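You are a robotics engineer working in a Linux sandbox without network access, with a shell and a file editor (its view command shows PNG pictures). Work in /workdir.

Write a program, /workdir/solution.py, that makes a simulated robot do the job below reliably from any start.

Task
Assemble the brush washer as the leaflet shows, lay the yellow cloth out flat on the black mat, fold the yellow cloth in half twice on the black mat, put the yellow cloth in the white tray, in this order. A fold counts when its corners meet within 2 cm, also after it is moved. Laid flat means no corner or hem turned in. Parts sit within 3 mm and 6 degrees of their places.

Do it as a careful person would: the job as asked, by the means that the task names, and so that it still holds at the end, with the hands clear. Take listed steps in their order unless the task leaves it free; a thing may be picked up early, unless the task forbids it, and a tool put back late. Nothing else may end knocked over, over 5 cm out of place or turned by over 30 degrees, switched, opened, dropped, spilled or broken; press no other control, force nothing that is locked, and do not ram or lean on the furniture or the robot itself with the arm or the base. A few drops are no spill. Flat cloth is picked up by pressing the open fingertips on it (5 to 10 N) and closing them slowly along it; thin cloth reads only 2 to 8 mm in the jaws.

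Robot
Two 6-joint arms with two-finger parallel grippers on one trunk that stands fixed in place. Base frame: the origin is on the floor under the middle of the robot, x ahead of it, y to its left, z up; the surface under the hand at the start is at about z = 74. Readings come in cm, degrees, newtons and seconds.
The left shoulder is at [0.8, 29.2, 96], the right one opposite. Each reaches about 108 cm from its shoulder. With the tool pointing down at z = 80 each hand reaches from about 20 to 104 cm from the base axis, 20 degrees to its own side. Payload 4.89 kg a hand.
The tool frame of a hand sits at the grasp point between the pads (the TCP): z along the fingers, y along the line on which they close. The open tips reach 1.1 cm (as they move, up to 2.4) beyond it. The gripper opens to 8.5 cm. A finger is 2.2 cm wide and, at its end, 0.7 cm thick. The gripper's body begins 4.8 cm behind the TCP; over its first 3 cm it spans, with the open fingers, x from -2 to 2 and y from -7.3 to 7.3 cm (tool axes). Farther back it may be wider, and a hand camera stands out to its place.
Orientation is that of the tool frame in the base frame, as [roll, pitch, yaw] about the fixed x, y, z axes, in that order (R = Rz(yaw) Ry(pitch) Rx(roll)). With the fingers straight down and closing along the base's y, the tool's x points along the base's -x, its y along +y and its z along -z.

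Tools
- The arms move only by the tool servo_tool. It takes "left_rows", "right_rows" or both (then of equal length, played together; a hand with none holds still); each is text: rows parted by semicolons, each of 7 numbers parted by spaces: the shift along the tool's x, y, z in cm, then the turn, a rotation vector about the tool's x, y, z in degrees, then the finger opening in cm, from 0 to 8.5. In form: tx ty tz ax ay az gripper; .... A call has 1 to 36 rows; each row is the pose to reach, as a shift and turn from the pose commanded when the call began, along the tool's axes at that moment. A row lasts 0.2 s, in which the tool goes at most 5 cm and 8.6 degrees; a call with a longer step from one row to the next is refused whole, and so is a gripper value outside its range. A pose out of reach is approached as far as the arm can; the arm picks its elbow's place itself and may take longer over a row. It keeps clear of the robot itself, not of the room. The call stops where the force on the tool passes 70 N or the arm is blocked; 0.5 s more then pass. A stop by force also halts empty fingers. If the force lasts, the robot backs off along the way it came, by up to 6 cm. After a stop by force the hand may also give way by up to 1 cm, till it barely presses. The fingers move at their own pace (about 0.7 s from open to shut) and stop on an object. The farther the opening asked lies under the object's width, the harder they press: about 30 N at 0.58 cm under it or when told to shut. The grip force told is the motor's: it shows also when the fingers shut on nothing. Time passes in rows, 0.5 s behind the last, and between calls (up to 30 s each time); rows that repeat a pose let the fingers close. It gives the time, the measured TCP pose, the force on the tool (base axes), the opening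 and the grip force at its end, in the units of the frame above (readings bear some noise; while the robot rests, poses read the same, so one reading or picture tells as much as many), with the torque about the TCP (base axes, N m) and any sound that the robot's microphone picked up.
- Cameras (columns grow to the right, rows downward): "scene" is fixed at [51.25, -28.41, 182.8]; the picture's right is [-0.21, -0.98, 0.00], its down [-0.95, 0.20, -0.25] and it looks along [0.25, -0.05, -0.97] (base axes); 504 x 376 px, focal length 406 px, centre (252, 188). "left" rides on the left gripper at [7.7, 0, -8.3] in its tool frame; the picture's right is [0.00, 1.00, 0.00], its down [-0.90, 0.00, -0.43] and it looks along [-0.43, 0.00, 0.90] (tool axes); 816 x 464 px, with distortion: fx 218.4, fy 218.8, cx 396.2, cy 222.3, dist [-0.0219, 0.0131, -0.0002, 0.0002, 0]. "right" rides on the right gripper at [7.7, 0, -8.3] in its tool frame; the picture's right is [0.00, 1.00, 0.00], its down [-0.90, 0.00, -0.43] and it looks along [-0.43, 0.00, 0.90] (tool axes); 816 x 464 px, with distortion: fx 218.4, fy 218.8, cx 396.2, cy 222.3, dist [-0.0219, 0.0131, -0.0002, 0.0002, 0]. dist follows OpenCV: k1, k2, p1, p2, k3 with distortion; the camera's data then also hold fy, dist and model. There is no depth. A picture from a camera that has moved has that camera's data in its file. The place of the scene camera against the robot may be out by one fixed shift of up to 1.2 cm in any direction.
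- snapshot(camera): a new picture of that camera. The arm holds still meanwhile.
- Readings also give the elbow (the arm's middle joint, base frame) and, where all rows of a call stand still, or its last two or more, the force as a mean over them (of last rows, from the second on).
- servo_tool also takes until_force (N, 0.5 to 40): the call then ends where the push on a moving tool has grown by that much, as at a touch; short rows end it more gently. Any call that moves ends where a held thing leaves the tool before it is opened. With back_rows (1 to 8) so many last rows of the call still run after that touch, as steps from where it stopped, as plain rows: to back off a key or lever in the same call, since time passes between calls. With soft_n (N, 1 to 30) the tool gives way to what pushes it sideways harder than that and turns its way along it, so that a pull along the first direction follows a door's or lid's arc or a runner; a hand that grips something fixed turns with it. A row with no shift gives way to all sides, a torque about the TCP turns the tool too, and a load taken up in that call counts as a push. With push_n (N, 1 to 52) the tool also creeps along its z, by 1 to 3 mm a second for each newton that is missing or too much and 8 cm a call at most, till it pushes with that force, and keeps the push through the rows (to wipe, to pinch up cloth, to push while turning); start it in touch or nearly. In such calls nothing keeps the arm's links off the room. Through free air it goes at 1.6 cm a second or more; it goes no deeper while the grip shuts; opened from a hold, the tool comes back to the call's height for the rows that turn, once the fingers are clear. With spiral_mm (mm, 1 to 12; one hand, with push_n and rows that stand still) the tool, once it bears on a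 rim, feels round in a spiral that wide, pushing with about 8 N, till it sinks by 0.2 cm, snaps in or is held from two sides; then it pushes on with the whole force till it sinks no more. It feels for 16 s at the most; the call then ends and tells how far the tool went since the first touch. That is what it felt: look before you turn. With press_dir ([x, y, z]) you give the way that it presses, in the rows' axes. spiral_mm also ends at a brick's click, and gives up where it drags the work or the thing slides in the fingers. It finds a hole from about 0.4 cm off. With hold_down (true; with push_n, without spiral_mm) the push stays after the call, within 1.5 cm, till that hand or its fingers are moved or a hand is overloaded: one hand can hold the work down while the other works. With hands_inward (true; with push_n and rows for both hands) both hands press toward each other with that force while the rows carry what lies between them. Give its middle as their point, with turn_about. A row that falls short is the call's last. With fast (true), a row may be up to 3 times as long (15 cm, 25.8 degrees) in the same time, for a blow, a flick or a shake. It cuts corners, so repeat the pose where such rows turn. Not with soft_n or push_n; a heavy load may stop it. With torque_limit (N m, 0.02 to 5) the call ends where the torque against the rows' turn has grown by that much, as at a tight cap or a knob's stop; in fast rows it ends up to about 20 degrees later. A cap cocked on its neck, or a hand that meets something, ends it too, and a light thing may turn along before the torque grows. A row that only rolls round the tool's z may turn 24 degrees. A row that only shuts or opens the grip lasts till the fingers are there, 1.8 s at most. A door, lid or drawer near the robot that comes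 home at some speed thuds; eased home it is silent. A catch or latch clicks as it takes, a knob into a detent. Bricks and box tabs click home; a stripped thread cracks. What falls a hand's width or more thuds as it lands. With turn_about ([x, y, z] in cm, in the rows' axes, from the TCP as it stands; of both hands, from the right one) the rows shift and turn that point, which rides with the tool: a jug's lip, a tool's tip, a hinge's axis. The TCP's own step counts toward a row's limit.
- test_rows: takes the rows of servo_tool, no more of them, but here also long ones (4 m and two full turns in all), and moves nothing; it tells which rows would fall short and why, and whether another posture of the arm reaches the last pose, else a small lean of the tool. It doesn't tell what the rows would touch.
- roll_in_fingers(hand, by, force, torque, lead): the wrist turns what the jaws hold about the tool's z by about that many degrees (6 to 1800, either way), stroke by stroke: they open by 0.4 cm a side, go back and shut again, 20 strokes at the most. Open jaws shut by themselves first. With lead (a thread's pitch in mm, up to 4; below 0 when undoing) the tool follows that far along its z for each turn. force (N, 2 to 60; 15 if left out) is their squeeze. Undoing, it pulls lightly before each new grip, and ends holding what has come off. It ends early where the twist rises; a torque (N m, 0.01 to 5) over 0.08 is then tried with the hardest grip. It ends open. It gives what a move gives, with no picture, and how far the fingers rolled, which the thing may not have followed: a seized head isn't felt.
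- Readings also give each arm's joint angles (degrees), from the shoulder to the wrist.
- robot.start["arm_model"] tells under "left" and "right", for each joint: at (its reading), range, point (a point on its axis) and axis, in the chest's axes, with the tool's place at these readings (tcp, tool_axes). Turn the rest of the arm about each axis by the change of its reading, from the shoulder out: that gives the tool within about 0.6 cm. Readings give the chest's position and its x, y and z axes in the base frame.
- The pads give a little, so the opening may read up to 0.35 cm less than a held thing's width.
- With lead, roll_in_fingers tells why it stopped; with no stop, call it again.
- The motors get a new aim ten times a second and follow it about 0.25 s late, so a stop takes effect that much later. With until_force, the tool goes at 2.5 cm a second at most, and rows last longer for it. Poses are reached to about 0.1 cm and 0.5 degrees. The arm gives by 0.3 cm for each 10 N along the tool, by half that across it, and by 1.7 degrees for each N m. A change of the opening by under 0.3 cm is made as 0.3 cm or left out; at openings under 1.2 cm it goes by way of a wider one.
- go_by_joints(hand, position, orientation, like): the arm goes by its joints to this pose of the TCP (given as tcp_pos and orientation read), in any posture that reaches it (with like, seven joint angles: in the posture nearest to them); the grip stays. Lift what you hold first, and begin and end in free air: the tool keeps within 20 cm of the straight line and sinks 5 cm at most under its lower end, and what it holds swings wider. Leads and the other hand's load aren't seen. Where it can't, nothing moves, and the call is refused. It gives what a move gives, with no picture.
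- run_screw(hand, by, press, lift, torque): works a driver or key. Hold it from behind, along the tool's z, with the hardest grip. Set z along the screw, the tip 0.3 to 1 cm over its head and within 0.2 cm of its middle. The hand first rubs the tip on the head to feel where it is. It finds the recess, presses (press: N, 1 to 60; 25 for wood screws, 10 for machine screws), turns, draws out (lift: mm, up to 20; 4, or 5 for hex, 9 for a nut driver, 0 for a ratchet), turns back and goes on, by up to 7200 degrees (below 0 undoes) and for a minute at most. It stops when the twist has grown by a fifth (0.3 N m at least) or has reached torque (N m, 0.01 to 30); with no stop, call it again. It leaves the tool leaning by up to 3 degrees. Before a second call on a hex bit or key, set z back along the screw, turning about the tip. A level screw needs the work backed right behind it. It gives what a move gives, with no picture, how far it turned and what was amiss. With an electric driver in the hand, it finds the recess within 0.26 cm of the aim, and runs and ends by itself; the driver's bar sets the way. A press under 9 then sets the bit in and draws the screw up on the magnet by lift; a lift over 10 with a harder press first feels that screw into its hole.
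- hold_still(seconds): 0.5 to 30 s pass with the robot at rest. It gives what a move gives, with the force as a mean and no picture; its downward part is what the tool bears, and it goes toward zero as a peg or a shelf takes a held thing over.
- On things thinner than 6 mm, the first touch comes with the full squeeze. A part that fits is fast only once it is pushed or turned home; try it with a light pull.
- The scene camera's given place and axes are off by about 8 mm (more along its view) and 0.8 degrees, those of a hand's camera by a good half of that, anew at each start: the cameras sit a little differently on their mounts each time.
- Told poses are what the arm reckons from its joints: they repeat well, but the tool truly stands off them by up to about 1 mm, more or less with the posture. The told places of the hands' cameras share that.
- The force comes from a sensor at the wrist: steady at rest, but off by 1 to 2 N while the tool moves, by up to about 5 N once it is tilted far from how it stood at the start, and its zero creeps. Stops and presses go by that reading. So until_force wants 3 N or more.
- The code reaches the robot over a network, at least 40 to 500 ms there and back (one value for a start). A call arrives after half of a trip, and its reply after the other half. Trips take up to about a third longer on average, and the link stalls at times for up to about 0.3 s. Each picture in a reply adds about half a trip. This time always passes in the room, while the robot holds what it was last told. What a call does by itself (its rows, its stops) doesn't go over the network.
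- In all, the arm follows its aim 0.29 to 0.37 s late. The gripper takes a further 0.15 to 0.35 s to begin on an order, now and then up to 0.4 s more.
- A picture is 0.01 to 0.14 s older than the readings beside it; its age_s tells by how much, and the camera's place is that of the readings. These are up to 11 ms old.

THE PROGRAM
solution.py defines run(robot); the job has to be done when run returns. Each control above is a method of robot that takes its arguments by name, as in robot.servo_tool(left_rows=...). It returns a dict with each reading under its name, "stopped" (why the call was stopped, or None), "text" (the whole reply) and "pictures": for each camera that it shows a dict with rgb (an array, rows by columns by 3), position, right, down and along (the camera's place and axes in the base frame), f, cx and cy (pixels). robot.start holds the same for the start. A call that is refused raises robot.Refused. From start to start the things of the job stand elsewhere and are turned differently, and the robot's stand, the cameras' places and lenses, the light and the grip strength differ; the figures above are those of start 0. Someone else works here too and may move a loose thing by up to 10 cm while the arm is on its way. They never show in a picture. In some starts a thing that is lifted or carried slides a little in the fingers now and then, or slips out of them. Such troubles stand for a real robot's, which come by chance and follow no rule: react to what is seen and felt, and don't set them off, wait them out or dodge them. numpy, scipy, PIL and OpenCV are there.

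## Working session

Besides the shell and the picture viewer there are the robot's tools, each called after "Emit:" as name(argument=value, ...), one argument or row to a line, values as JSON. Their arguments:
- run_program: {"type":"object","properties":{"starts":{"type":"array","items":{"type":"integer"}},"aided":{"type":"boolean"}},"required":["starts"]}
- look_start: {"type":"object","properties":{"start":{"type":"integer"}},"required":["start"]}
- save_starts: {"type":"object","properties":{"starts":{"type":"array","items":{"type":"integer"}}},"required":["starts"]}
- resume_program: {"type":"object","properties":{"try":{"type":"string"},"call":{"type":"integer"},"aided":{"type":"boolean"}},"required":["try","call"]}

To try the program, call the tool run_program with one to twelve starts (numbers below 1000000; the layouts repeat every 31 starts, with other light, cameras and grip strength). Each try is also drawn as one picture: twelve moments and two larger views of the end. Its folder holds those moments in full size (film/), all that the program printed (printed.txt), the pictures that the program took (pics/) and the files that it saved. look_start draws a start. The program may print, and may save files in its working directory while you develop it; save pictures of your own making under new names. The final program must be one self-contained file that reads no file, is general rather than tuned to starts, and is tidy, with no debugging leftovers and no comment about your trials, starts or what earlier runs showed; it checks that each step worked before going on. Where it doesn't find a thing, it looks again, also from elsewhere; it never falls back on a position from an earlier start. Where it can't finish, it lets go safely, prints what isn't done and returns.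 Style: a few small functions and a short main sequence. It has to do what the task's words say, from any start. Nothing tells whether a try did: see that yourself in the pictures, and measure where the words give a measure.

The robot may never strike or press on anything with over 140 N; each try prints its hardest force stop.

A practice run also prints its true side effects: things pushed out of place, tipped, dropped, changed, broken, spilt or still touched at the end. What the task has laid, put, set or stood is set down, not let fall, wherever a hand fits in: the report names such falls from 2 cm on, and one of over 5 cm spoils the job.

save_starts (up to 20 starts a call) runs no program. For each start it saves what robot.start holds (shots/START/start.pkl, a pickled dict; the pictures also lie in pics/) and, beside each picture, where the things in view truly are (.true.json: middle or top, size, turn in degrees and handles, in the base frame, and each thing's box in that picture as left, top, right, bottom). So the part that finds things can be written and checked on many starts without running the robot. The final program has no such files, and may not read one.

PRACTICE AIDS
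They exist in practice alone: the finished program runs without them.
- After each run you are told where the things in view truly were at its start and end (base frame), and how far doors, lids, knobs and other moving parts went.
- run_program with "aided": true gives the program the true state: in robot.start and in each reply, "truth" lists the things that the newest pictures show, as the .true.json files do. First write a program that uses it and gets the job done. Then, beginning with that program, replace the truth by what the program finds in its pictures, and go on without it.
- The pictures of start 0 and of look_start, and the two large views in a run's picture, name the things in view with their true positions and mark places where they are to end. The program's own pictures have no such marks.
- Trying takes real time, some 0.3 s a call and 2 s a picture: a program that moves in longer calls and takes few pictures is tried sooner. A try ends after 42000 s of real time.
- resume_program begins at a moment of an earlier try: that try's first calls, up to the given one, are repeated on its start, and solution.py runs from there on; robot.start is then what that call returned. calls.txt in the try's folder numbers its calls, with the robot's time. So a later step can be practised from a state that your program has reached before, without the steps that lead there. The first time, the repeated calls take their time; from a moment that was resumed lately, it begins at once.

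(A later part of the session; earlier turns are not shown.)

```bash
cd /workdir; cat src/40_cloth_vision.py src/50_cloth.py
```

```text
# ---------------------------------------------------------------- seeing the cloth

CLOTH = 29.3


def silhouette(view, centre, reach, z=MAT_Z + 0.15):
    """The outline of the largest yellow patch near a place, as points on the plane at height z."""
    plan = Plan(centre[:2] - reach, centre[:2] + reach, z, reach / 170)
    rgb, seen = plan.draw(view)
    red, green, blue = np.moveaxis(rgb, -1, 0)
    strength = (green - blue) * (seen & (green > 0.58 * red) & (blue < 0.62 * green))
    yellow = strength > np.maximum(0.45 * cv2.dilate(strength, np.ones((7, 7))), 14)
    patches = cv2.findContours(cv2.morphologyEx(yellow.astype(np.uint8), cv2.MORPH_OPEN, np.ones((2, 2))),
                               cv2.RETR_EXTERNAL, cv2.CHAIN_APPROX_NONE)[0]
    patch = max(patches, key=cv2.contourArea, default=None)
    if patch is None or cv2.contourArea(patch) * plan.cell ** 2 < 2:
        raise Failed('the cloth is not in sight')
    return plan.points[patch[:, 0, 1], patch[:, 0, 0]]


def extreme(points, heading):
    """The point of an outline that lies farthest toward a heading."""
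    ahead = points @ unit(heading)
    tip = points[ahead > ahead.max() - 0.25].mean(0)
    return tip + (ahead.max() - tip @ unit(heading)) * unit(heading)


class Shape:
    """The cloth from above; its corners run near left, near right, far right, far left."""

    def __init__(self, points):
        flat = points[:, :2].astype(np.float32)
        self.points, self.area = points, cv2.contourArea(flat)
        self.turn = wrap(cv2.minAreaRect(flat)[2], 90)
        self.corners = np.array([extreme(points, self.turn + heading) for heading in (135, 225, 315, 45)])
        self.sides = np.linalg.norm(self.corners - np.roll(self.corners, -1, 0), axis=1)
        self.diagonals = np.linalg.norm(self.corners[:2] - self.corners[2:], axis=1)


# ---------------------------------------------------------------- handling the cloth

LAYER = 0.22
HANG = 31


class Grip:
    """A pinch `depth` in from a point of the cloth's outline: a corner, or a place on a straight edge."""

    def __init__(self, point, inward, away, corner=True, depth=3.2, least=0.09, tilt=0):
        self.point, self.inward, self.corner, self.depth, self.least, self.tilt = point, inward, corner, depth, least, tilt
        self.camera = max((inward + 90, inward - 90), key=lambda heading: unit(heading) @ away)

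    def pose(self, height, opening):
        middle = self.point + unit(self.inward) * (self.depth - opening / 2)
        return Pose(at_height(middle, MAT_Z + height), self.camera, self.tilt * unit(self.inward), opening)

    def seen(self, view):
        """The grip's point as a close view shows it."""
        points = silhouette(view, self.point, 8)
        along, across = (abs((points - self.point) @ unit(self.inward + turn)) for turn in (0, 90))
        points = points[(along < 2.5) & (across < (1.8 if self.corner else 0.3))]
        if not len(points):
            raise Failed('the cloth has moved')
        return extreme(points, self.inward + 180)


def corner_grips(shape, left, right):
    """Grips at two corners of the outline, each heading into the cloth that lies round it."""
    grips = {}
    for hand, corner, away in ((LEFT, left, left - right), (RIGHT, right, right - left)):
        ring = corner + 5 * np.array([unit(heading) for heading in range(0, 360, 4)])
        inside = [cv2.pointPolygonTest(shape.points[:, :2].astype(np.float32), p[:2].tolist(), False) > 0 for p in ring]
        grips[hand] = Grip(corner, heading_of(ring[inside].sum(0) - sum(inside) * corner), away)
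    return grips


def pinch_once(rig, grips):
    """Press the open fingertips on the cloth, sweep the outer one up to the inner one, and lift a little."""
    opening = max(grip.depth for grip in grips.values()) + 1
    rig.travel({hand: grip.pose(6, opening) for hand, grip in grips.items()})
    for hand, grip in grips.items():
        grip.point = grip.seen(rig.look(hand))
    rig.go({hand: grip.pose(1.0 + grip.tilt / 8, opening) for hand, grip in grips.items()})
    rig.play({hand: [rig.pose(hand)] * 2 for hand in grips}, push_n=7)
    for _ in range(3):
        opening = min(rig.width(hand) for hand in grips)
        steps = [*np.arange(opening - 0.45, 1.15, -0.45), 0, 0, 0]
        if not rig.play({hand: [rig.pose(hand).moved(unit(grip.inward) * max(opening - max(w, 0.4), 0) / 2).but(opening=w)
                                for w in steps] for hand, grip in grips.items()}, push_n=7):
            break
    for _ in range(3):
        if not rig.play({hand: [rig.pose(hand).but(tip=at_height(rig.pose(hand).tip, MAT_Z + z)) for z in (0.8, 1.6)]
                         for hand in grips}):
            break


def pinch(rig, grips):
    for _ in range(3):
        pinch_once(rig, grips)
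        grips = {hand: grip for hand, grip in grips.items() if rig.width(hand) < grip.least}
        if not grips:
            return
        release(rig, {hand: grip.inward + 180 for hand, grip in grips.items()})
        for grip in grips.values():
            grip.depth += 0.4
    raise Failed('the cloth could not be pinched up')


def pinch_pair(rig, grips):
    """Pinch with both hands: at once if they have room, else the nearer first, which then leans aside."""
    if apart(grips[LEFT].point, grips[RIGHT].point) > 26:
        return pinch(rig, grips)
    first, second = sorted(HANDS, key=lambda hand: grips[hand].point[0])
    rig.travel({second: PARKED[second]})
    pinch(rig, {first: grips[first]})
    rig.go({first: rig.pose(first).but(lean=24 * unit(heading_of(grips[second].point - grips[first].point)))})
    pinch(rig, {second: grips[second]})


def release(rig, outward, layers=None, reach=3.2):
    """Open the outer finger; given the layers under it, also stroke the corner flat with the inner one."""
    held = {hand: rig.pose(hand) for hand in outward}

    def at(ahead, z, opening):
        return {hand: pose.but(tip=at_height(pose.tip + unit(outward[hand]) * (ahead + opening / 2), z or pose.tip[2]),
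                               opening=opening) for hand, pose in held.items()}

    rig.go(*(at(-0.15, None, opening) for opening in (1.3, 2.1, 2.9, 3.7)))
    if layers:
        top = MAT_Z + layers * LAYER
        rig.go(at(-0.15, top + 0.4, 3.7), at(reach - 1.5, top + 0.3, 3.7), step=0.6)
        rig.play({hand: [rig.pose(hand)] * 3 for hand in outward}, push_n=4)
    rig.go({hand: rig.pose(hand).moved(6 * UP + 0.5 * unit(outward[hand])) for hand in outward}, step=2)


def pair(left, right, twists, vee=0):
    """Both hands with their tips at two points; the cameras face outward, turned by the twists toward the cloth."""
    axis = heading_of(right - left)
    return {LEFT: Pose(left, axis + 180 - twists[0], vee * unit(axis)),
            RIGHT: Pose(right, axis + twists[1], -vee * unit(axis))}


def twists_of(rig):
    left, right = rig.pose(LEFT), rig.pose(RIGHT)
    axis = heading_of(right.tip - left.tip)
    return np.array([wrap(axis + 180 - left.heading), wrap(right.heading - axis)])


class Cloth:
    """The steps with the cloth. It is laid by drawing it up over the table's near edge, which smooths it."""

    def __init__(self, rig, mat):
        self.rig, self.mat = rig, at_height(mat, MAT_Z)
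        self.near, self.left = mat[0] - MAT_SIZE[0] / 2, mat[1] + MAT_SIZE[1] / 2

    def look(self, centre=None, z=MAT_Z + 0.15):
        centre = self.mat + (-3, 2, 0) if centre is None else centre
        self.rig.travel({LEFT: Pose(self.mat + (-20, 44, 24), 110, opening=4),
                         RIGHT: Pose(centre + (7, 0, 25), 180, (-8, 0, 0), 8.5)})
        return Shape(silhouette(self.rig.look(RIGHT), centre, 28, z))

    def check_held(self):
        if min(map(self.rig.width, HANDS)) < 0.09:
            raise Failed('the cloth slipped out of the fingers')

    def abreast(self, x, y, z, span, twist, vee=0):
        left = np.array([x, y, MAT_Z + z])
        return pair(left, left - (0, span, 0), np.broadcast_to(twist, 2), vee)

    def hang(self, y, span, vee=0):
        """Lift the held edge and swing it round till the cloth hangs from hands that are side by side."""
        start, twists = self.rig.pose(LEFT).tip, twists_of(self.rig)
        axis = heading_of(self.rig.pose(RIGHT).tip - start)
        ways = []
        for share in np.linspace(0, 1, 5):
            left = at_height(start + (np.array([self.near + 7, y, 0]) - start) * share, MAT_Z + 17 + (HANG - 17) * share)
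            ways.append(pair(left, left + span * unit(axis + wrap(-90 - axis) * share), twists * (1 - share), vee))
        self.rig.go(*ways, step=3)
        self.check_held()

    def span(self):
        return apart(self.rig.pose(LEFT).tip, self.rig.pose(RIGHT).tip)

    def spread(self, grips):
        """Hang the cloth from two grips, pull its top edge taut and lay it on the mat."""
        rig, y = self.rig, self.left - 4.5
        pinch_pair(rig, grips)
        self.hang(y, np.clip(self.span(), 15, 23))
        rig.go({RIGHT: rig.pose(RIGHT).moved((0, self.span() - 31, 0))}, step=0.4, until_force=3)
        span = self.span() - 0.5
        ways = [(-9, HANG, 0), (-9, 8, 0), (11.5, 4, -30), (24.5, 2.5, -45), (27.5, 0.6, -45)]
        rig.go(*(self.abreast(self.near + x, y, z, span, twist) for x, z, twist in ways), step=2.5)
        release(rig, {LEFT: 45, RIGHT: -45}, 1)

    def fetch(self, grip):
        """Draw a corner that the left hand cannot pinch upright toward it with the right hand."""
        grip = Grip(grip.point, grip.inward, -unit(90))
        pinch(self.rig, {RIGHT: grip})
        goal = self.rig.pose(RIGHT).but(tip=(self.near + 5, self.left - 7, MAT_Z + 1.6))
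        self.rig.go({RIGHT: goal.moved(UP * 1.5)}, {RIGHT: goal.moved(-UP)}, step=2.5)
        release(self.rig, {RIGHT: grip.inward + 180}, 1)

    def flatten(self):
        """Spread the cloth, edge after edge, till its outline is the whole square; returns that outline."""
        for _ in range(9):
            shape = self.look()
            if shape.area > 0.95 * CLOTH ** 2 and shape.diagonals.min() > 39.8 and shape.sides.min() > 27.5:
                return shape
            if shape.area < 0.5 * CLOTH ** 2:
                grips = corner_grips(shape, extreme(shape.points, 125), extreme(shape.points, 235))
            else:
                grips = corner_grips(shape, shape.corners[0], shape.corners[3])
            try:
                if np.linalg.norm(suited(LEFT, grips[LEFT].pose(0, 0)).lean) > 2:
                    self.fetch(grips[LEFT])
                else:
                    self.spread(grips)
            except Failed as problem:
                print('Trying again:', problem)
                self.put_down()
        raise Failed('the cloth is not laid out flat')

    def put_down(self):
        """Lower whatever the hands still hold onto the mat and let go."""
        rig = self.rig
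        holding = {hand: rig.pose(hand) for hand in HANDS if rig.opening[hand] == 0}
        if any(pose.tip[2] > MAT_Z + 4 or pose.tip[0] < self.near for pose in holding.values()):
            for x, z in ((-9, 12), (22, 2)):
                rig.go({hand: Pose((self.near + x, pose.tip[1], MAT_Z + z), 90 if hand == LEFT else 270, pose.lean)
                        for hand, pose in holding.items()}, step=2.5)
        if holding:
            release(rig, {hand: rig.pose(hand).heading + (-90 if hand == LEFT else 90) for hand in holding})

    def fold(self, grips, length, layers, y, vee):
        """Hang the cloth by one end, lay its lower half, and bring the held corners back onto the hem's corners."""
        rig, x, half = self.rig, self.near + 1.8, length / 2 - 2.2
        pinch_pair(rig, grips)
        span, twists = self.span(), np.array([45 * grips[hand].corner for hand in HANDS])
        self.hang(y, span, vee)
        ways = [(-11, HANG, 0), (-11, 9, 0), (10, 6, 0), (length - 4.7, 6, 0), (1.4 * half + 2.2, 0.8 * half, 0.45),
                (0.9 * half + 2.2, 0.85 * half, 0.7), (0.55 * half + 2.2, 0.68 * half + 0.6, 1),
                (0.3 * half + 2.2, 0.46 * half + 0.6, 1)]
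        rig.go(*(self.abreast(x + s, y, z, span, twists * share, vee) for s, z, share in ways), step=2.2, settle=2)
        self.check_held()
        outward = {LEFT: 180 - twists[0], RIGHT: 180 + twists[1]}
        self.land(grips, outward, twists, vee, layers)

    def hem_corners(self, layers):
        corners = {}
        for hand, heading in ((LEFT, 135), (RIGHT, 225)):
            place = at_height((self.near + 2, self.rig.pose(hand).tip[1]), 0) + 2 * unit(heading) * (0, 1, 0)
            corners[hand] = extreme(silhouette(self.rig.look(hand), place, 6, MAT_Z + layers * LAYER), heading)
        return corners

    def land(self, grips, outward, twists, vee, layers):
        corners = self.hem_corners(layers)
        tips = {hand: corners[hand] - unit(outward[hand]) * 0.95 * grips[hand].depth for hand in HANDS}
        if not grips[LEFT].corner:
            tips[LEFT][1] = tips[RIGHT][1] + self.span()
        self.rig.go(*(pair(tips[LEFT] + shift, tips[RIGHT] + shift, twists, vee)
                      for shift in ((0.7, 0, 2.2), (0, 0, 0.4 + layers * LAYER))), step=1)
        release(self.rig, outward, 2 * layers)

    def first_fold(self, shape):
        left, right = shape.corners[:2]
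        grips = {LEFT: Grip(left, shape.turn - 45, left - right), RIGHT: Grip(right, shape.turn + 45, right - left)}
        self.fold(grips, CLOTH, 1, self.left - 4, 0)
        return self.look()

    def second_fold(self, shape):
        near, far = shape.corners[[0, 3]]
        grips = {LEFT: Grip(far - 1.6 * unit(shape.turn), shape.turn - 90, far - near, corner=False),
                 RIGHT: Grip(near, shape.turn - 45, near - far)}
        self.fold(grips, CLOTH, 2, self.left - 8, 13)
        return self.look(self.mat + (-10, 8, 0), MAT_Z + 0.5)

    def find_tray(self):
        middle = self.mat + (0, -36, 0)
        views = [self.rig.look_from(RIGHT, middle + offset, heading)
                 for offset, heading in (((6, 3, 24), 180), ((-3, 3, 24), 100), ((-8, 3, 24), 20))]
        confidence, position, rotation = find_part(TRAY, views, middle[:2] - (16, 10), middle[:2] + (16, 12))
        if confidence < 0.4:
            raise Failed('the white tray was not found')
        return position, wrap(heading_of(rotation.apply(unit(0))), 90)

    def to_tray(self, shape):
        """Lift the folded cloth by the middle of its last fold and draw it over the tray's near rim."""
        rig, (tray, turn) = self.rig, self.find_tray()
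        grip = Grip(shape.corners[2:].mean(0), shape.turn + 180, unit(90), corner=False, depth=4, least=0.33, tilt=4)
        pinch(rig, {RIGHT: grip})
        size = shape.sides[[1, 3]].mean()
        tail, end = size - grip.depth, size / 2 - grip.depth
        ways = [(end - tail - 6, tail + 5), (end - tail - 4, tail - 2), (end - 6, 5), (end - 1, 2), (end, 0.8)]
        ways = [{RIGHT: Pose(tray + s * unit(turn) + (z + 0.4) * UP, turn + 90, 16 * unit(turn - 90))} for s, z in ways]
        rig.go({RIGHT: rig.pose(RIGHT).moved(5 * unit(grip.inward) + (tail + 1) * UP)}, ways[0], step=3, settle=1)
        rig.go(*ways[1:], step=1.5)
        release(rig, {RIGHT: turn})
        return self.look(tray + (-3, 5, 0), MAT_Z + 0.7)
```

```bash
cd /workdir; cat dev/spy.py dev/trC.py dev/expB.py dev/lg.sh dev/pics.py dev/sheet.py
```

```text
# ======== development harness ========
import builtins, pickle, time, traceback
np.set_printoptions(precision=2, suppress=True, linewidth=220)
_f = open('log.txt', 'w')
def print(*a): builtins.print(*a, file=_f, flush=True)
NAMES = {'base': 'brush washer base', 'tank': 'rinsing tank', 'plate': 'scrubbing plate', 'rest': 'notched brush rest', 'tray': 'white tray', 'cloth': 'yellow cloth'}
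class Spy:
    def __init__(s, robot):
        s.robot, s.start, s.Refused, s.k, s.n, s.truth, s.tag, s.t, s.rig = robot, robot.start, robot.Refused, 0, 0, {}, 'start', 0, None; s.take(robot.start); s.n = 0
    def take(s, r):
        s.n += 1; s.t = r.get('time_s', s.t)
        for t in r.get('truth', []):
            if 'centre' in t: s.truth[t['name']] = t
        return r
    def servo_tool(s, **kw):
        r = s.take(s.robot.servo_tool(**kw))
        if 'spiral_mm' in kw: print('   spiral:', r['text'][:0], [l for l in r['text'].split('\n') if 'spiral' in l or 'felt' in l][:2], r['stopped'])
        elif r['stopped'] and 'as was asked' not in r['stopped']: print('   STOP #%d' % s.n, r['stopped'][:110])
        return r
    def snapshot(s, camera):
        r = s.take(s.robot.snapshot(camera=camera)); pic = r['pictures'][camera]; name = '%03d_%s_%s' % (s.k, s.tag, camera[0]); s.k += 1
        cv2.imwrite(name + '.jpg', pic['rgb'][:, :, ::-1], [cv2.IMWRITE_JPEG_QUALITY, 97]); d = {k: v for k, v in pic.items() if k != 'rgb'}
        d.update(truth=dict(s.truth), cloth=s.truth.get('yellow cloth'), mount=s.rig.mounts[camera].copy(), call=s.n, tip=s.rig.pose(camera).tip, readings={k: v for k, v in s.rig.readings.items() if k.startswith(('left', 'right'))})
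        pickle.dump(d, open(name + '.pkl', 'wb')); return r
def err(thing):
    t = SPY.truth.get(NAMES[thing[0].name])
    if not t: return thing[0].name + ' ?'
    c = thing[1] + thing[2].apply([0, 0, thing[0].size[2]/2])
    return '%s%s %.1f t%s' % (thing[0].name, c - t['centre'], wrap(heading_of(thing[2].apply(unit(0))) - t['yaw'], thing[0].symmetry), t['tilt'])
def trace(owner, name, after=None, tag=None):
    f = getattr(owner, name) if owner else globals()[name]
    def g(*a, **k):
        old = SPY.tag; SPY.tag = tag or (name.replace('_', '') if tag is None else old)
        try: r = f(*a, **k)
        except Failed as e: print('#%d t%.0f %s FAILED %s' % (SPY.n, SPY.t, name, str(e)[:120])); raise
        finally: SPY.tag = old
        if after:
            try: print('#%d t%.0f %s' % (SPY.n, SPY.t, name), after(r, *a))
            except Exception: print('trace error', name, traceback.format_exc()[-200:])
        return r
    setattr(owner, name, g) if owner else globals().__setitem__(name, g)
_init = Rig.__init__
def _rig(s, robot): _init(s, robot); SPY.rig = s
Rig.__init__ = _rig
def fit_report():
    T = SPY.truth; b = T.get(NAMES['base']); out = []
    for part in (TANK, PLATE, REST):
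        t = T.get(NAMES[part.name])
        if b and t: out.append('%s%s %.0f t%s' % (part.name, spin(-b['yaw']).apply(np.subtract(t['centre'], b['centre'])) + [0, 0, 1.1 - part.size[2]/2] - SEATS[part][0], wrap(t['yaw'] - b['yaw'], part.symmetry), t['tilt']))
    return ' '.join(out)
def CC(): return np.array(SPY.truth['yellow cloth']['own_corners'])
def near_c(rig, h, r=6):
    p = rig.pose(h); t = p.rotation.inv().apply(CC() - p.tip); return ' '.join('c%d%s' % (i, (t[i]*[1, 1, -1]).round(1)) for i in np.argsort(np.linalg.norm(t, axis=1)) if np.linalg.norm(t[i]) < r)
def fresh(rig):
    SPY.take(SPY.robot.snapshot(camera='scene')) if SPY.cloth_t != SPY.n else 0
_take = Spy.take
def _tk(s, r):
    _take(s, r)
    if any(t['name'] == 'yellow cloth' for t in r.get('truth', [])): s.cloth_t = s.n
    return r
Spy.take = _tk
trace(None, 'pinch_once', lambda r, rig, grips: ' | '.join('%s w%.2f %s' % (h[0], rig.width(h), near_c(rig, h)) for h in grips), 'pinch')
trace(Cloth, 'fetch', lambda *a: '')
trace(Cloth, 'spread'); trace(Cloth, 'hem_corners', lambda r, c, n: [(r[h] - CC()[np.linalg.norm(CC() - r[h], axis=1).argmin()]).round(1) for h in HANDS], 'hem')
def _look(r, c, *a):
    t = SPY.truth['yellow cloth']; C = CC(); D = np.linalg.norm(C[:, None] - C, axis=2); s = 'open %.2f area %.2f sides %s diag %s z %s' % (t['lies_open'], r.area/CLOTH**2, r.sides.round(1), r.diagonals.round(1), (C[:, 2]-74.2).round(1))
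    if D.max() < 15: s += '\n   SPREAD %.1f xy %.1f %s' % (D.max(), np.linalg.norm((C[:, None] - C)[..., :2], axis=2).max(), (C - C.mean(0))[:, :2].round(1).tolist())
    elif t['lies_open'] < 0.62 and np.sort(D, 1)[:, 1].max() < 7: s += '\n   PAIRS ' + ' '.join('%s %.1f' % ((C[i] - C[j]).round(1), D[i, j]) for i in np.argsort(-C[:, 1]) for j in range(4) if i != j and D[i, j] < 7 and (C[i, 2], i) > (C[j, 2], j))
    return s
trace(Cloth, 'look', _look)
trace(Cloth, 'find_tray', lambda r, c: err((TRAY, r[0], spin(r[1]))))
_release = release
def release(rig, outward, layers=None, **k):
    C0 = CC(); t0 = {h: rig.pose(h).tip for h in outward}; before = ' | '.join(near_c(rig, h) for h in outward); name = variant(rig, outward, layers, _release); C = CC()
    print('   rel', name, before, '=>', ' | '.join(' '.join('%.1f,%.1f,%.1f' % ((C[i]-t0[h])@unit(a), (C[i]-t0[h])@unit(a+90), C[i][2]-MAT_Z) for i in np.argsort(np.linalg.norm(C0-t0[h], axis=1)) if np.linalg.norm(C0[i]-t0[h]) < 6) for h, a in outward.items()))
    if layers:
        old, SPY.tag = SPY.tag, 'rel'
        for h in outward: rig.look(h)
        SPY.tag = old
IDS = {(55.55, -46.67): 0, (54.51, -36.67): 1, (50.33, -39.41): 2, (47.46, -45.64): 3, (56.71, -42.7): 4, (50.77, -34.02): 5, (55.85, -49.9): 6, (51.98, -31.47): 7, (46.14, -41.3): 8, (45.78, -39.68): 9, (56.0, -43.11): 10, (51.79, -47.34): 11, (51.53, -35.71): 12, (60.54, -41.65): 13, (45.21, -40.57): 14, (54.87, -40.4): 15, (54.32, -34.05): 16, (54.67, -48.61): 17, (60.04, -39.74): 18, (59.01, -53.14): 19, (49.53, -37.92): 20, (67.39, -44.08): 21, (46.09, -39.29): 22, (62.82, -40.17): 23, (65.5, -46.33): 24, (48.57, -41.22): 25, (63.52, -48.58): 26, (49.42, -46.97): 27, (55.46, -54.61): 28, (46.75, -38.52): 29, (54.51, -39.17): 30}
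def sid(robot): return min(IDS.items(), key=lambda k: np.hypot(*(np.array(k[0])-robot.start['right_tcp_pos'][:2])))[1]
STARTS = [2, 3, 4, 6, 10, 13, 14, 20, 21, 24, 25, 30]; NREL = [0]
def variant(rig, outward, layers, plain):
    if not layers: plain(rig, outward); return 'N'
    k = STARTS.index(sid(SPY)); NREL[0] += 1; v = 'AB'[(k + NREL[0]) % 2] if layers == 1 else 'ABC'[(k + layers//4) % 3]
    held = {hand: rig.pose(hand) for hand in outward}; top = MAT_Z + layers*LAYER
    if v == 'A': plain(rig, outward, layers)
    if v == 'B':
        at = lambda ahead, z, w: {h: p.but(tip=at_height(p.tip + unit(outward[h])*(ahead + w/2), z or p.tip[2]), opening=w) for h, p in held.items()}
        rig.go(*(at(-0.15, None, w) for w in (1.3, 2.1, 2.9, 3.7)))
        rig.go(at(-0.15, top + 0.15, 3.7), at(4, top + 0.1, 3.7), step=0.6); rig.go(at(4.5, top + 6, 3.7), step=2)
    if v == 'C':
        at = lambda ahead, z, w: {h: p.but(tip=at_height(p.tip + unit(outward[h])*ahead, top + z), lean=-32*unit(outward[h]), opening=w) for h, p in held.items()}
        rig.go(at(0, 0.9, 0), at(0, 0.9, 1.4), at(0, 1.0, 2.0), at(0, 1.0, 2.0)); rig.go(at(3.5, 2.5, 2.0), at(5, 6, 2.0), step=1)
    return v
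_ft = Cloth.find_tray
def _find(c):
    try: _ft(c)
    except Failed: pass
    t = SPY.truth['white tray']; return at_height(t['centre'], TABLE_Z), wrap(t['yaw'], 90)
Cloth.find_tray = _find
def run(robot):
    global SPY; SPY = Spy(robot); rig = Rig(SPY)
    try:
        mat, views = survey(rig)
        try: Washer(rig, mat, views).assemble()
        except Failed as e: print('GAVE UP', e)
        print('FIT', fit_report())
        cloth = Cloth(rig, mat); shape = cloth.flatten()
        shape = cloth.first_fold(shape); shape = cloth.second_fold(shape); cloth.to_tray(shape)
    except Failed as e: print('GAVE UP', e)
    except Exception: print('CRASH', traceback.format_exc()[-400:])
#!/bin/bash
# lg.sh run starts...
r=$1; shift
for s in "$@"; do echo "== $s"; cat runs/${r}_start$s/log.txt; done | sed -E "s/array//g; s/np.float64//g; s/'//g; s/  +/ /g; s/\[ /[/g; s/ \]/]/g; s/([^0-9])0\./\1./g; s/ t0\b//g"
import sys,glob,cv2,numpy as np,os
# pics.py cols file-globs... ; crop rows 60..330, cols 230..560 (env C=x0,x1,y0,y1, K=scale)
x0,x1,y0,y1=map(int,os.environ.get('C','250,550,90,330').split(',')); K=float(os.environ.get('K',1)); ims=[]
for g in sys.argv[2:]:
    last=g.endswith('$'); fs=sorted(glob.glob(g.rstrip('$')))
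    for f in fs[-1:] if last else fs:
        im=cv2.resize(cv2.imread(f)[y0:y1,x0:x1],None,fx=K,fy=K,interpolation=cv2.INTER_CUBIC if K>1 else cv2.INTER_AREA); cv2.putText(im,f.split('start')[1][:-4],(3,12),0,0.4,(0,255,0),1); ims.append(im)
c=int(sys.argv[1])
while len(ims)%c: ims.append(ims[0]*0)
cv2.imwrite('viz/a.png',np.vstack([np.hstack(ims[k:k+c]) for k in range(0,len(ims),c)]))
import sys,glob,os,pickle,re; sys.path.insert(0,'dev')
from cam import *
# sheet.py regex cols rundirs... ; looks are rectified, others cropped at the fingertips
pat=sys.argv[1]; cols=int(sys.argv[2]); rows=[]; S=int(os.environ.get('S',256)); allim=[]
for d in sys.argv[3:]:
    ims=[]
    for f in sorted(glob.glob(d+'/[0-9]*.jpg'),key=lambda f:int(os.path.basename(f).split('_')[0])):
        n=os.path.basename(f)[:-4]
        if not re.search(pat,n): continue
        c=pickle.load(open(f[:-3]+'pkl','rb')); c['rgb']=cv2.imread(f)
        if 'look' in n:
            y=c['position'][1]; y=-33 if y>-50 else y-5; hw=22; x=77
            if re.search(r'^\d+_(f2|tray|fix)',n) and os.environ.get('ZOOM'): hw=13; x=69 if y==-33 else c['position'][0]+6; y=-24 if y==-33 else y
            im=cv2.resize(top(c,x-hw,x+hw,y-hw,y+hw,74.3,hw/256),(S,S),interpolation=cv2.INTER_AREA)
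        else:
            r=int(os.environ.get('R',100)); im=cv2.resize(cv2.rotate(c['rgb'][max(0,195-r):195+r,396-r:396+r],cv2.ROTATE_180),(S,S),interpolation=cv2.INTER_CUBIC)
        cv2.putText(im,d.split('start')[1]+':'+n,(3,14),0,0.45,(0,255,0),1); ims.append(im)
    if os.environ.get('FLOW'): allim+=ims; continue
    while len(ims)%cols: ims.append(np.zeros((S,S,3),np.uint8))
    allim+=ims
while len(allim)%cols: allim.append(np.zeros((S,S,3),np.uint8))
cv2.imwrite(os.environ.get('O','viz/a.png'),np.vstack([np.hstack(allim[k:k+cols]) for k in range(0,len(allim),cols)]))
```

```bash
cd /workdir; for s in 2 3 4 6; do dev/lg.sh 011 $s | sed -n '1p;/^FIT/,$p' | cut -c1-210; done
```

```text
== 2
FIT tank[. .03 .] 0 plate[.1 .03 .1] 0 rest[-.03 .04 .15] 0
#90 t244 look open .28 area .29 sides [14.3 20.2 8.6 18.8] diag [24.5 20.] z [.1 .1 .1 .2]
#96 t254 pinch_once r w.20 c3[.3 .5 -.8]
 rel B c3[.3 .6 -.5] => 5.2,-.4,.3
#101 t263 fetch 
#103 t267 look open .42 area .42 sides [20. 17.6 29.5 8.7] diag [29.2 25.4] z [.1 2.1 .7 .3]
#110 t282 pinch_once l w.29 c3[2.1 -.3 -.2]
#117 t298 pinch_once r w.15 c2[. .2 .7]
 rel A c3[1.8 -.3 .1] | c2[.3 -.1 .7] => 2.1,.5,1.7 | 1.0,.5,.8
#129 t335 look open .90 area .92 sides [29.5 26.9 26.2 28.6] diag [39.5 39.] z [.1 .2 .8 1.7]
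#136 t349 pinch_once l w.00 c0[.1 2.2 -1.1] | r w.24 c3[1. .1 1.7]
 rel N c0[.1 2.2 -1.1] => 2.2,.1,.1
#144 t363 pinch_once l w.00 c0[.3 3.1 -1.1]
 rel N c0[.3 3.1 -1.1] => 3.1,.3,.1
#152 t377 pinch_once l w.11 c0[.7 1.9 -1.1]
 STOP #153 stopped in row 23 (left hand): the held thing left the tool; the commanded pose is now the measured one
#153 t383 spread FAILED stopped in row 23 (left hand): the held thing left the tool; the commanded pose is now the measured one
Trying again: stopped in row 23 (left hand): the held thing left the tool; the commanded pose is now the measured one
 rel N | c3[1. .1 1.7] => | 1.8,-1.0,1.0
#159 t398 look open .28 area .30 sides [19.3 6.2 15.3 20.3] diag [20.8 20.] z [.1 .1 1.2 1.]
#165 t409 pinch_once r w.20 c0[-3.3 -.5 -.2] c1[-3.3 -2.1 -1.2]
 rel B c0[-3.1 -2. -.5] => .6,-3.1,.1
#170 t417 fetch 
#172 t421 look open .32 area .33 sides [22.8 13.4 23.4 6.1] diag [22.4 26.8] z [.1 .1 .9 1.1]
#179 t439 pinch_once r w.29 c2[-2.1 -3. -.9]
#186 t455 pinch_once l w.15 c0[3.1 . 1.3]
 rel A c0[1.1 1.2 1.1] | c2[.9 4.9 .9] => 2.0,-.4,.1 | -4.5,1.0,2.9
#197 t487 look open .44 area .44 sides [20.5 8.7 32.9 24.8] diag [24.9 35.3] z [.1 1. 2.9 .1]
#203 t501 pinch_once r w.20 c0[. .2 .2]
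 rel B c0[. .1 .2] => 2.3,.5,1.9
#208 t511 fetch 
#210 t517 look open .37 area .36 sides [1.3 34.6 8.6 32.6] diag [34.1 33.3] z [1.9 1. 3.3 .1]
#217 t533 pinch_once l w.29 c0[.6 -.1 .9]
#224 t547 pinch_once r w.24 c1[.8 .1 .4]
 rel A c0[.8 . 1.1] | c1[.8 -.1 .5] => 2.4,1.8,1.5 | 2.0,-.3,1.2
#235 t576 look open .92 area .94 sides [29. 29.3 26.6 27.] diag [38.8 40.3] z [1.5 1.2 .6 .1]
#242 t591 pinch_once l w.24 c3[.1 .7 -.6] | r w.29 c0[-. -. 2.5]
 rel B c3[. .9 -.5] | c0[-.1 -.1 2.4] => 2.7,-.8,.1 | 5.2,-1.3,.1
#252 t618 look open .98 area .99 sides [29.4 28. 28.7 28.9] diag [41.9 39.3] z [.1 1.2 .6 .1]
#259 t632 pinch_once l w.15 c2[.6 -. .1] | r w.29 c3[.1 .1 -.2]
 STOP #260 stopped in row 22 (left hand): the held thing left the tool; the commanded pose is now the measured one
#260 t638 spread FAILED stopped in row 22 (left hand): the held thing left the tool; the commanded pose is now the measured one
Trying again: stopped in row 22 (left hand): the held thing left the tool; the commanded pose is now the measured one
 rel N | c3[.1 -.1 -.1] => | 1.6,.3,.1
GAVE UP the cloth is not laid out flat
== 3
FIT tank[. . .] 0 plate[-.1 -.1 .1] 0 rest[-.03 -.1 .15] 0
#88 t190 look open .29 area .31 sides [18.8 16.6 9.6 19.2] diag [25.3 19.2] z [.1 .1 .1 .1]
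#94 t199 pinch_once r w.19 c3[.1 .7 -1.]
 rel A c3[.1 1. -.5] => 1.9,-.8,.1
#100 t208 fetch 
#102 t211 look open .45 area .44 sides [19.5 20.8 27.6 9.5] diag [27.9 26.2] z [.1 1.7 .1 .1]
#109 t224 pinch_once l w.28 c3[2.2 -.6 -.3]
#111 t232 pinch_once FAILED a hand fell short of its pose
#111 t232 spread FAILED a hand fell short of its pose
Trying again: a hand fell short of its pose
 rel N c3[2.1 -.7 -.] => -2.8,2.3,.2
#115 t241 look open .44 area .44 sides [19.4 21. 27.3 9.5] diag [28.5 25.6] z [.1 1.7 .1 .2]
#117 t250 pinch_once FAILED a hand fell short of its pose
#117 t250 spread FAILED a hand fell short of its pose
Trying again: a hand fell short of its pose
#119 t255 look open .44 area .44 sides [19.5 20.9 27.3 9.4] diag [28.5 25.6] z [.1 1.7 .1 .2]
#121 t264 pinch_once FAILED a hand fell short of its pose
#121 t264 spread FAILED a hand fell short of its pose
Trying again: a hand fell short of its pose
#123 t270 look open .44 area .44 sides [19.3 20.9 27.3 9.6] diag [28.4 25.6] z [.1 1.7 .1 .2]
#125 t278 pinch_once FAILED a hand fell short of its pose
#125 t278 spread FAILED a hand fell short of its pose
Trying again: a hand fell short of its pose
#127 t285 look open .44 area .44 sides [19.2 20.8 27.1 9.7] diag [28.2 25.6] z [.1 1.7 .1 .2]
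#129 t293 pinch_once FAILED a hand fell short of its pose
#129 t293 spread FAILED a hand fell short of its pose
Trying again: a hand fell short of its pose
#131 t299 look open .44 area .44 sides [19.2 20.9 27.3 9.7] diag [28.4 25.6] z [.1 1.7 .1 .2]
#133 t308 pinch_once FAILED a hand fell short of its pose
#133 t308 spread FAILED a hand fell short of its pose
Trying again: a hand fell short of its pose
#135 t313 look open .44 area .44 sides [19.2 20.9 26.8 9.7] diag [28.3 25.4] z [.1 1.7 .1 .2]
#137 t322 pinch_once FAILED a hand fell short of its pose
#137 t322 spread FAILED a hand fell short of its pose
Trying again: a hand fell short of its pose
#139 t328 look open .44 area .44 sides [19.2 20.9 27.4 9.6] diag [28.4 25.6] z [.1 1.7 .1 .2]
#141 t336 pinch_once FAILED a hand fell short of its pose
#141 t336 spread FAILED a hand fell short of its pose
Trying again: a hand fell short of its pose
GAVE UP the cloth is not laid out flat
== 4
FIT tank[. .1 .] 0 plate[.1 .1 .1] 0 rest[-.03 . .15] 0
#135 t345 look open .31 area .31 sides [18.6 19. 8.4 18.4] diag [24.5 20.1] z [.1 .1 .1 .2]
#141 t356 pinch_once r w.20 c3[.1 .6 -.6]
 rel B c3[.2 .6 -.6] => 5.6,-.6,.6
#146 t364 fetch 
#148 t368 look open .44 area .45 sides [12.1 17.1 22.3 27.5] diag [26.9 27.2] z [.1 2.1 .1 .6]
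#149 t375 pinch_once FAILED a hand fell short of its pose
#149 t375 spread FAILED a hand fell short of its pose
Trying again: a hand fell short of its pose
#151 t382 look open .44 area .45 sides [13. 16.2 22.3 27.4] diag [26.9 26.9] z [.1 2.1 .1 .6]
#152 t388 pinch_once FAILED a hand fell short of its pose
#152 t388 spread FAILED a hand fell short of its pose
Trying again: a hand fell short of its pose
#154 t395 look open .44 area .45 sides [12. 17.4 22.2 27.2] diag [26.9 27.2] z [.1 2.1 .1 .6]
#155 t402 pinch_once FAILED a hand fell short of its pose
#155 t402 spread FAILED a hand fell short of its pose
Trying again: a hand fell short of its pose
#157 t409 look open .44 area .45 sides [12.1 17.1 22.2 27.3] diag [26.9 27.] z [.1 2.1 .1 .6]
#158 t415 pinch_once FAILED a hand fell short of its pose
#158 t415 spread FAILED a hand fell short of its pose
Trying again: a hand fell short of its pose
#160 t422 look open .44 area .45 sides [12.2 17.1 22.2 27.3] diag [26.9 27.1] z [.1 2.1 .1 .6]
#161 t429 pinch_once FAILED a hand fell short of its pose
#161 t429 spread FAILED a hand fell short of its pose
Trying again: a hand fell short of its pose
#163 t436 look open .44 area .45 sides [13.1 16. 22.2 27.4] diag [26.9 26.8] z [.1 2.1 .1 .6]
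#164 t442 pinch_once FAILED a hand fell short of its pose
#164 t442 spread FAILED a hand fell short of its pose
Trying again: a hand fell short of its pose
#166 t448 look open .44 area .45 sides [12. 17.2 22.2 27.3] diag [26.9 27.1] z [.1 2.1 .1 .6]
#167 t455 pinch_once FAILED a hand fell short of its pose
#167 t455 spread FAILED a hand fell short of its pose
Trying again: a hand fell short of its pose
#169 t462 look open .44 area .45 sides [12.1 17.1 22.4 27.5] diag [26.9 27.2] z [.1 2.1 .1 .6]
#170 t468 pinch_once FAILED a hand fell short of its pose
#170 t468 spread FAILED a hand fell short of its pose
Trying again: a hand fell short of its pose
GAVE UP the cloth is not laid out flat
== 6
FIT tank[-.11 -.02 .] 0 plate[-.14 -.16 .1] 1 rest[-.05 .04 .15] 0
#81 t211 look open .36 area .36 sides [18.6 18.8 18.1 9.2] diag [23.8 21.3] z [.1 .1 .1 .3]
#88 t228 pinch_once r w.23 c2[-.5 -.1 -.1]
#95 t242 pinch_once l w.20 c3[.1 -.3 -.8]
 rel A c3[-.3 -1. -.3] | c2[.8 1.2 -.5] => -.6,-.6,1.6 | 2.1,-.8,3.0
#106 t269 look open .96 area .98 sides [29.1 28.2 24.7 28.2] diag [38.7 39.1] z [.1 1.1 3. 1.6]
#113 t283 pinch_once l w.00 c0[.2 2.1 -.5] | r w.20 c3[. -.1 1.4]
 rel N c0[.2 2.1 -.5] => 2.1,.2,.7
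#121 t296 pinch_once l w.20 c0[.2 -.2 .7]
 rel B c0[-.3 -.1 1.] | c3[-. . 1.4] => 3.7,-3.8,.6 | 5.6,.4,1.5
#131 t322 look open 1.00 area 1.03 sides [30. 29.5 29.5 29.] diag [41.7 41.7] z [.6 1.1 2.2 1.5]
#138 t336 pinch_once l w.20 c1[.9 .1 1.3] | r w.20 c2[.9 -.1 2.7]
#143 t352 hem_corners [([-.2, .1, .1]), ([-.3, . , .])]
 rel A c1[.9 .1 1.3] c0[.1 -2.8 -.7] | c2[.9 -.1 2.6] c3[.2 2.9 -.6] => 2.9,-.6,1.5 3.0,-.2,.1 | 3.0,-.5,1.7 3.0,.2,.3
#152 t367 look open .50 area .52 sides [30.1 14.7 30.4 14.5] diag [33.6 33.6] z [.1 1.5 1.7 .3]
 PAIRS [.4 .2 1.4] 1.5 [-.5 .4 1.4] 1.5
#159 t381 pinch_once r w.20 c1[-.6 .1 1.5] c0[.7 2.8 -1.1]
#166 t396 pinch_once l w.17 
#171 t412 hem_corners [([1.8, 9.1, -.7]), ([-.4, .1, -.2])]
 rel B c3[-2.5 -4.9 -.8] | c1[-.4 -.1 1.7] c2[.3 2.9 -.2] => 4.9,2.9,.8 | 2.4,.3,1.8 2.9,.3,.7
#179 t428 look open .34 area .34 sides [18.9 14.2 20.9 12.4] diag [24. 23.8] z [.4 1.8 .7 .8]
#185 t440 find_tray tray[.06 -.2 .] -.0
#191 t454 pinch_once r w.55 
 rel N => 
#197 t471 look open .29 area .29 sides [16.1 12.7 13.8 13.4] diag [19.2 20.4] z [.4 .6 .7 2.2]
```

```bash
cd /workdir; for s in 10 13 14 20; do dev/lg.sh 011 $s | sed -n '1p;/^FIT/,$p' | grep -v "^Trying\|spread FAILED" | sed 's/the commanded pose is now the measured one//' | cut -c1-210 | awk '{k=$0; sub(/^#[0-9]+ t[0-9]+ /,"",k); k=substr(k,1,16); c[k]++; if (c[k]<=3 || k !~ /^look|FAIL/) print}'; done
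```

```text
== 10
FIT tank[.1 -.1 .] 0 plate[. -.1 .1] 0 rest[-.03 -.1 .15] 0
#89 t225 look open .31 area .32 sides [14.3 17.6 10.3 17.5] diag [22.9 19.7] z [.1 .1 .1 .1]
#96 t240 pinch_once l w.24 c3[-.2 -.2 -.3]
#103 t254 pinch_once r w.16 c2[.5 1. -.3]
 rel B c3[-.2 -.7 -.1] | c2[3.9 .3 1.2] => 2.2,-.5,1.6 | 4.4,-1.4,1.2
#113 t282 look open 1.00 area 1.02 sides [29.2 29.3 29.6 29.3] diag [41.8 41.2] z [.1 .3 1.2 1.6]
#120 t295 pinch_once l w.16 c0[. . -.1] | r w.24 c1[.2 -. -.]
#125 t311 hem_corners [([-.1, .1, .1]), ([-. , . , .1])]
 rel B c0[.1 -.1 -.1] c3[-. -3.1 -.4] | c1[.2 -.1 -.] c2[-.1 3.1 -.7] => 3.3,4.0,-.1 2.5,.6,.2 | 4.8,.4,.5 4.8,-.2,.1
#133 t326 look open .54 area .53 sides [28.4 13.6 30.9 14.5] diag [32.7 32.9] z [-.1 .5 .1 .2]
 PAIRS [3. 1.8 .3] 3.5 [.4 -.4 .4] .7
#140 t339 pinch_once r w.20 c0[.2 .2 -.3] c3[-3.4 2. -1.1]
#147 t353 pinch_once l w.44 
#152 t370 hem_corners [([-4.3, 7.7, -.8]), ([1.6, -1.3, -.7])]
 rel C c3[-3.3 .9 -1.4] | c0[.2 -.1 -.2] c1[-2. 3.3 .] c2[-4.2 2.5 -.4] => -1.0,3.6,.8 | 2.6,-.6,1.0 3.3,-2.1,1.0 2.3,-4.2,1.2
#159 t386 look open .29 area .28 sides [15. 13.7 16.2 14.6] diag [21.7 20.4] z [1. 1. 1.2 .8]
 SPREAD 10.0 xy 10.0 [[.1, -3.1], [-1.5, -2.6], [-2.3, -.4], [3.6, 6.0]]
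#165 t398 find_tray tray[-.05 -.34 .] .1
#171 t414 pinch_once r w.36 
 rel N => 
#177 t431 look open .28 area .27 sides [14.6 14.1 15.7 15.1] diag [21.5 20.5] z [.6 1.3 1.4 .6]
 SPREAD 10.1 xy 10.0 [[1.6, -2.7], [-.7, -2.8], [-1.1, -1.5], [.2, 7.2]]
== 13
FIT tank[-.1 . .] 0 plate[-.1 -.1 .1] 0 rest[-.03 .1 .15] 0
#97 t229 look open .33 area .33 sides [18.5 18.3 11.2 15.5] diag [23.4 20.6] z [.1 .1 .1 .1]
#104 t243 pinch_once l w.20 c3[.2 -.5 -.7]
#111 t258 pinch_once r w.00 c2[-1. .7 -1.1]
 rel N c2[-1. .7 -1.1] => 1.3,-.8,.1
#119 t271 pinch_once r w.20 c2[-1.1 -. -.1]
 rel A c3[-. -.9 -.1] | c2[-.6 1.4 -.9] => 1.0,-1.0,2.2 | -1.3,1.4,1.4
#131 t307 look open .80 area .81 sides [29. 25.2 23.5 26.3] diag [36.1 37.2] z [.1 .9 1.4 2.2]
#138 t320 pinch_once l w.25 c0[. -. -.3] | r w.35 c3[2. . 2.2]
 rel B c0[-.4 -. -.] | c3[2.2 .1 2.1] => 2.0,-2.8,.1 | 4.1,-2.8,2.0
#148 t346 look open .98 area 1.01 sides [28.5 28.5 27.7 28.9] diag [40. 40.3] z [.1 1. 2.3 2.]
#155 t360 pinch_once l w.20 c1[.8 .1 1.3] | r w.20 c2[-.1 -.1 2.]
#160 t375 hem_corners [([-.5, . , -.6]), ([-. , .1, .1])]
 rel C c1[.7 -. 1.3] c0[.5 -2.6 .] | c2[-.1 -. 2.] c3[-.2 3.1 -.8] => 2.1,-.1,1.3 2.7,-.3,.8 | 1.5,.6,2.6 3.2,.3,.1
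#167 t390 look open .51 area .51 sides [29.3 14. 30.6 14.] diag [33.1 32.9] z [.8 1.3 2.6 .1]
 PAIRS [.3 -.6 .5] .8 [1.4 1. 2.5] 3.0
#174 t404 pinch_once r w.28 c0[.1 .1 .2] c1[-.5 .1 1.4]
#181 t418 pinch_once l w.75 
#186 t435 hem_corners [([1.7, 10.8, -1.]), ([.1, . , .3])]
 rel A | c0[.2 -. .3] c1[-.3 -. 1.5] c2[.4 3.4 -.7] c3[-4.8 1. -.5] => | 1.7,.6,.8 3.2,-.3,.9 3.2,-.1,.1 .7,-4.9,1.4
#195 t451 look open .29 area .28 sides [16.3 14.1 16.1 14.1] diag [22.1 20.8] z [.8 .9 .1 1.4]
 SPREAD 5.6 xy 5.6 [[1.6, -.9], [-.1, -1.3], [.0, -1.5], [-1.6, 3.7]]
#201 t463 find_tray tray[-.06 .1 .] -.6
#207 t476 pinch_once r w.60 
 rel N => 
#213 t493 look open .28 area .26 sides [16.2 12.7 15.9 13.2] diag [21.2 20.1] z [1.6 1.9 .3 2.1]
 SPREAD 7.3 xy 7.0 [[1.0, -.7], [.0, -1.1], [1.7, -1.7], [-2.8, 3.7]]
== 14
FIT tank[.02 . .] 0 plate[.02 . .1] 0 rest[-.01 -.07 .15] 0
#97 t229 look open .29 area .29 sides [17.7 17.9 9.7 16.7] diag [24.3 18.4] z [.1 .1 .1 .2]
#103 t239 pinch_once r w.16 c3[.3 .7 -1.1]
 rel B c3[.3 1.1 -.5] => 2.9,-.3,.1
#108 t247 fetch 
#110 t250 look open .39 area .39 sides [9.3 18. 19. 27.9] diag [23. 29.4] z [.1 2.4 .1 .1]
#117 t264 pinch_once l w.20 c3[1.5 -.5 -.5]
#121 t273 pinch_once FAILED a hand fell short of its pose
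 rel N c3[1.3 -.6 -.4] => -2.7,1.0,.1
#125 t283 look open .39 area .39 sides [10.2 17.6 19.1 27.1] diag [22.6 29.3] z [.1 2.4 .1 .1]
#132 t297 pinch_once l w.24 c3[. -. -.2]
#136 t307 pinch_once FAILED a hand fell short of its pose
 rel N c3[-. . -.1] => -3.1,-.1,.1
#140 t317 look open .39 area .39 sides [9.7 17.8 19. 27.2] diag [22.5 29.4] z [.1 2.4 .1 .1]
#147 t331 pinch_once l w.24 c3[. . -.1]
#151 t340 pinch_once FAILED a hand fell short of its pose
 rel N c3[. . .] => -3.1,-.0,.1
#162 t364 pinch_once l w.24 c3[. . -.1]
#169 t378 pinch_once r w.24 c2[.7 -1.4 -1.6]
 rel A c3[-.4 . .3] | c2[-1.1 1.6 -.7] => 1.8,-.5,2.5 | -1.5,1.8,.1
#181 t412 look open .75 area .76 sides [28.4 21.3 22.8 28.1] diag [34.8 35.7] z [.1 1. .1 2.5]
#188 t424 pinch_once l w.00 c0[.2 2.5 -1.1] | r w.24 c3[1. -.1 2.4]
 rel N c0[.2 2.5 -1.1] => 2.5,.2,.1
#196 t436 pinch_once l w.00 c0[.3 3.2 -1.]
 rel N c0[.3 3.2 -1.] => 3.2,.3,.1
#204 t448 pinch_once l w.12 c0[.1 -. -.2]
 STOP #205 stopped in row 23 (left hand): the held thing left the tool; 
 rel N | c3[1.3 .1 2.4] => | 2.0,-1.4,2.4
#211 t468 look open .25 area .27 sides [14.1 14.1 20.8 7.4] diag [21. 19.] z [1.1 .1 .1 2.4]
#217 t477 pinch_once r w.20 c0[-1. .1 -.1] c1[-.3 .8 -1.1]
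 rel B c0[-1. . -.1] c1[-.3 1.3 -.6] => 3.7,-.3,.8 2.5,-1.0,.1
#222 t485 fetch 
#224 t488 look open .30 area .30 sides [20.3 10.8 24.7 7.6] diag [24. 24.2] z [.8 .1 .1 1.9]
#231 t502 pinch_once l w.20 c0[1.8 . 1.5] c1[2.3 -1.1 .7]
#238 t515 pinch_once r w.28 c2[3.3 -3.7 -1.3]
 rel A c0[1.5 .1 1.8] | => 2.0,-1.8,.5 | 
#250 t546 look open .57 area .59 sides [16.9 14.4 33.5 25.6] diag [28.7 32.5] z [.5 .7 1.1 .1]
#256 t556 pinch_once r w.12 c1[2.3 1.6 .6]
 rel B c1[1.7 1.6 .8] => 3.2,2.7,.6
#261 t563 fetch 
GAVE UP the cloth is not laid out flat
== 20
FIT tank[. . .] 0 plate[-.1 . .1] 0 rest[-.03 -. .15] 0
#107 t251 look open .31 area .33 sides [19.8 17.9 12.7 14.6] diag [24.9 19.7] z [.1 .1 .1 .3]
#113 t261 pinch_once r w.20 c3[.2 -. .6]
 rel A c3[.2 -. .6] => 3.3,-1.2,.8
#119 t270 fetch 
#121 t274 look open .46 area .45 sides [10.9 18.2 22.6 29.7] diag [27.6 28.] z [.1 3.1 .1 .8]
#128 t287 pinch_once l w.28 c3[-. -.2 .8] | r w.00 c2[-. 2.2 -1.]
 rel N c2[-. 2.2 -1.] => 2.2,-.0,.1
#136 t300 pinch_once r w.20 c2[-. .1 -.2]
 rel B c3[-. -.1 1.1] | c2[.4 .1 -.5] => -1.1,-3.9,1.0 | .4,-.2,.7
#147 t333 look open .76 area .76 sides [28.8 21.2 22.8 27.6] diag [37.2 33.3] z [.1 .8 .7 1.]
#154 t346 pinch_once l w.20 c0[.3 .1 -.2] | r w.28 c3[1.5 .1 1.2]
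 rel A c0[.2 .1 .1] | c3[1.7 -. 1.3] => 2.3,-1.0,.1 | 2.9,-1.0,.1
#165 t372 look open .98 area 1.00 sides [28.6 27.2 26.7 28.9] diag [38. 40.7] z [.1 .8 1.5 .1]
#172 t386 pinch_once l w.25 c1[.5 .2 .7] | r w.20 c0[-.2 .1 1.8]
 rel B c1[.4 . 1.1] | c0[-.1 -. 1.9] => 5.4,.7,.6 | 3.4,3.5,.1
#182 t411 look open .99 area 1.01 sides [28.2 28. 28.2 28.] diag [40.9 38.6] z [.1 .6 1.4 1.8]
#189 t424 pinch_once l w.15 c2[.6 .1 1.1] | r w.25 c1[.1 . .5]
 rel A c2[.8 . 1.5] | c1[.2 -.1 .5] => 1.9,.5,1.2 | 3.1,.2,.4
#200 t450 look open 1.00 area 1.01 sides [28.1 28.2 28.4 28.7] diag [38.6 41.6] z [.1 .4 1.2 1.8]
#207 t463 pinch_once l w.25 c3[.2 .1 1.4] | r w.15 c2[.5 .1 1.1]
 rel B c3[.2 -. 1.8] | c2[.5 -. 1.1] => 5.7,.1,1.0 | 2.2,2.8,1.1
#217 t488 look open .99 area 1.00 sides [28.7 28.7 28. 27.6] diag [41. 38.8] z [-.1 .9 1.1 1.]
#224 t502 pinch_once l w.00 c0[.1 3.2 -1.4] | r w.28 c3[.4 . .8]
 rel N c0[.1 3.2 -1.4] => 3.2,.1,-.1
#232 t514 pinch_once l w.00 c0[. 3.7 -1.3]
 rel N c0[. 3.7 -1.3] => 3.7,.0,-.1
#240 t527 pinch_once l w.00 c0[. 3.8 -1.4]
 rel N c0[. 3.8 -1.4] => 3.8,.0,-.1
 rel N c3[.4 . .8] => 2.7,-.3,1.3
#246 t538 look open .97 area .99 sides [28.4 28.4 27.3 27.4] diag [40.8 37.9] z [-.1 .9 1. 1.3]
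#253 t551 pinch_once l w.00 c0[. 2.6 -1.3] | r w.35 c3[.4 . 1.8]
 rel N c0[. 2.6 -1.3] => 2.6,.0,-.1
#261 t564 pinch_once l w.00 c0[. 3.7 -1.4]
 rel N c0[. 3.7 -1.4] => 3.7,.1,-.1
#269 t576 pinch_once l w.00 c0[.2 4.1 -1.4]
 rel N c0[.2 4.1 -1.4] => 4.1,.2,-.1
 rel N c3[.3 -. 1.9] => 3.2,-.4,1.6
#275 t588 look open .98 area .99 sides [28.3 28.5 27.7 27.6] diag [41. 38.3] z [-.1 .8 1. 1.6]
#282 t601 pinch_once l w.00 c0[-.1 2.7 -1.3] | r w.33 c3[.3 .1 2.]
 rel N c0[-.1 2.7 -1.3] => 2.7,-.1,-.1
#290 t613 pinch_once l w.00 c0[.1 3.4 -1.4]
 rel N c0[.1 3.4 -1.4] => 3.4,.1,-.1
#298 t626 pinch_once l w.00 c0[.1 4.4 -1.3]
 rel N c0[.1 4.4 -1.3] => 4.4,.1,-.1
 rel N c3[.3 . 2.] => 2.8,-.5,1.7
GAVE UP the cloth is not laid out flat
```

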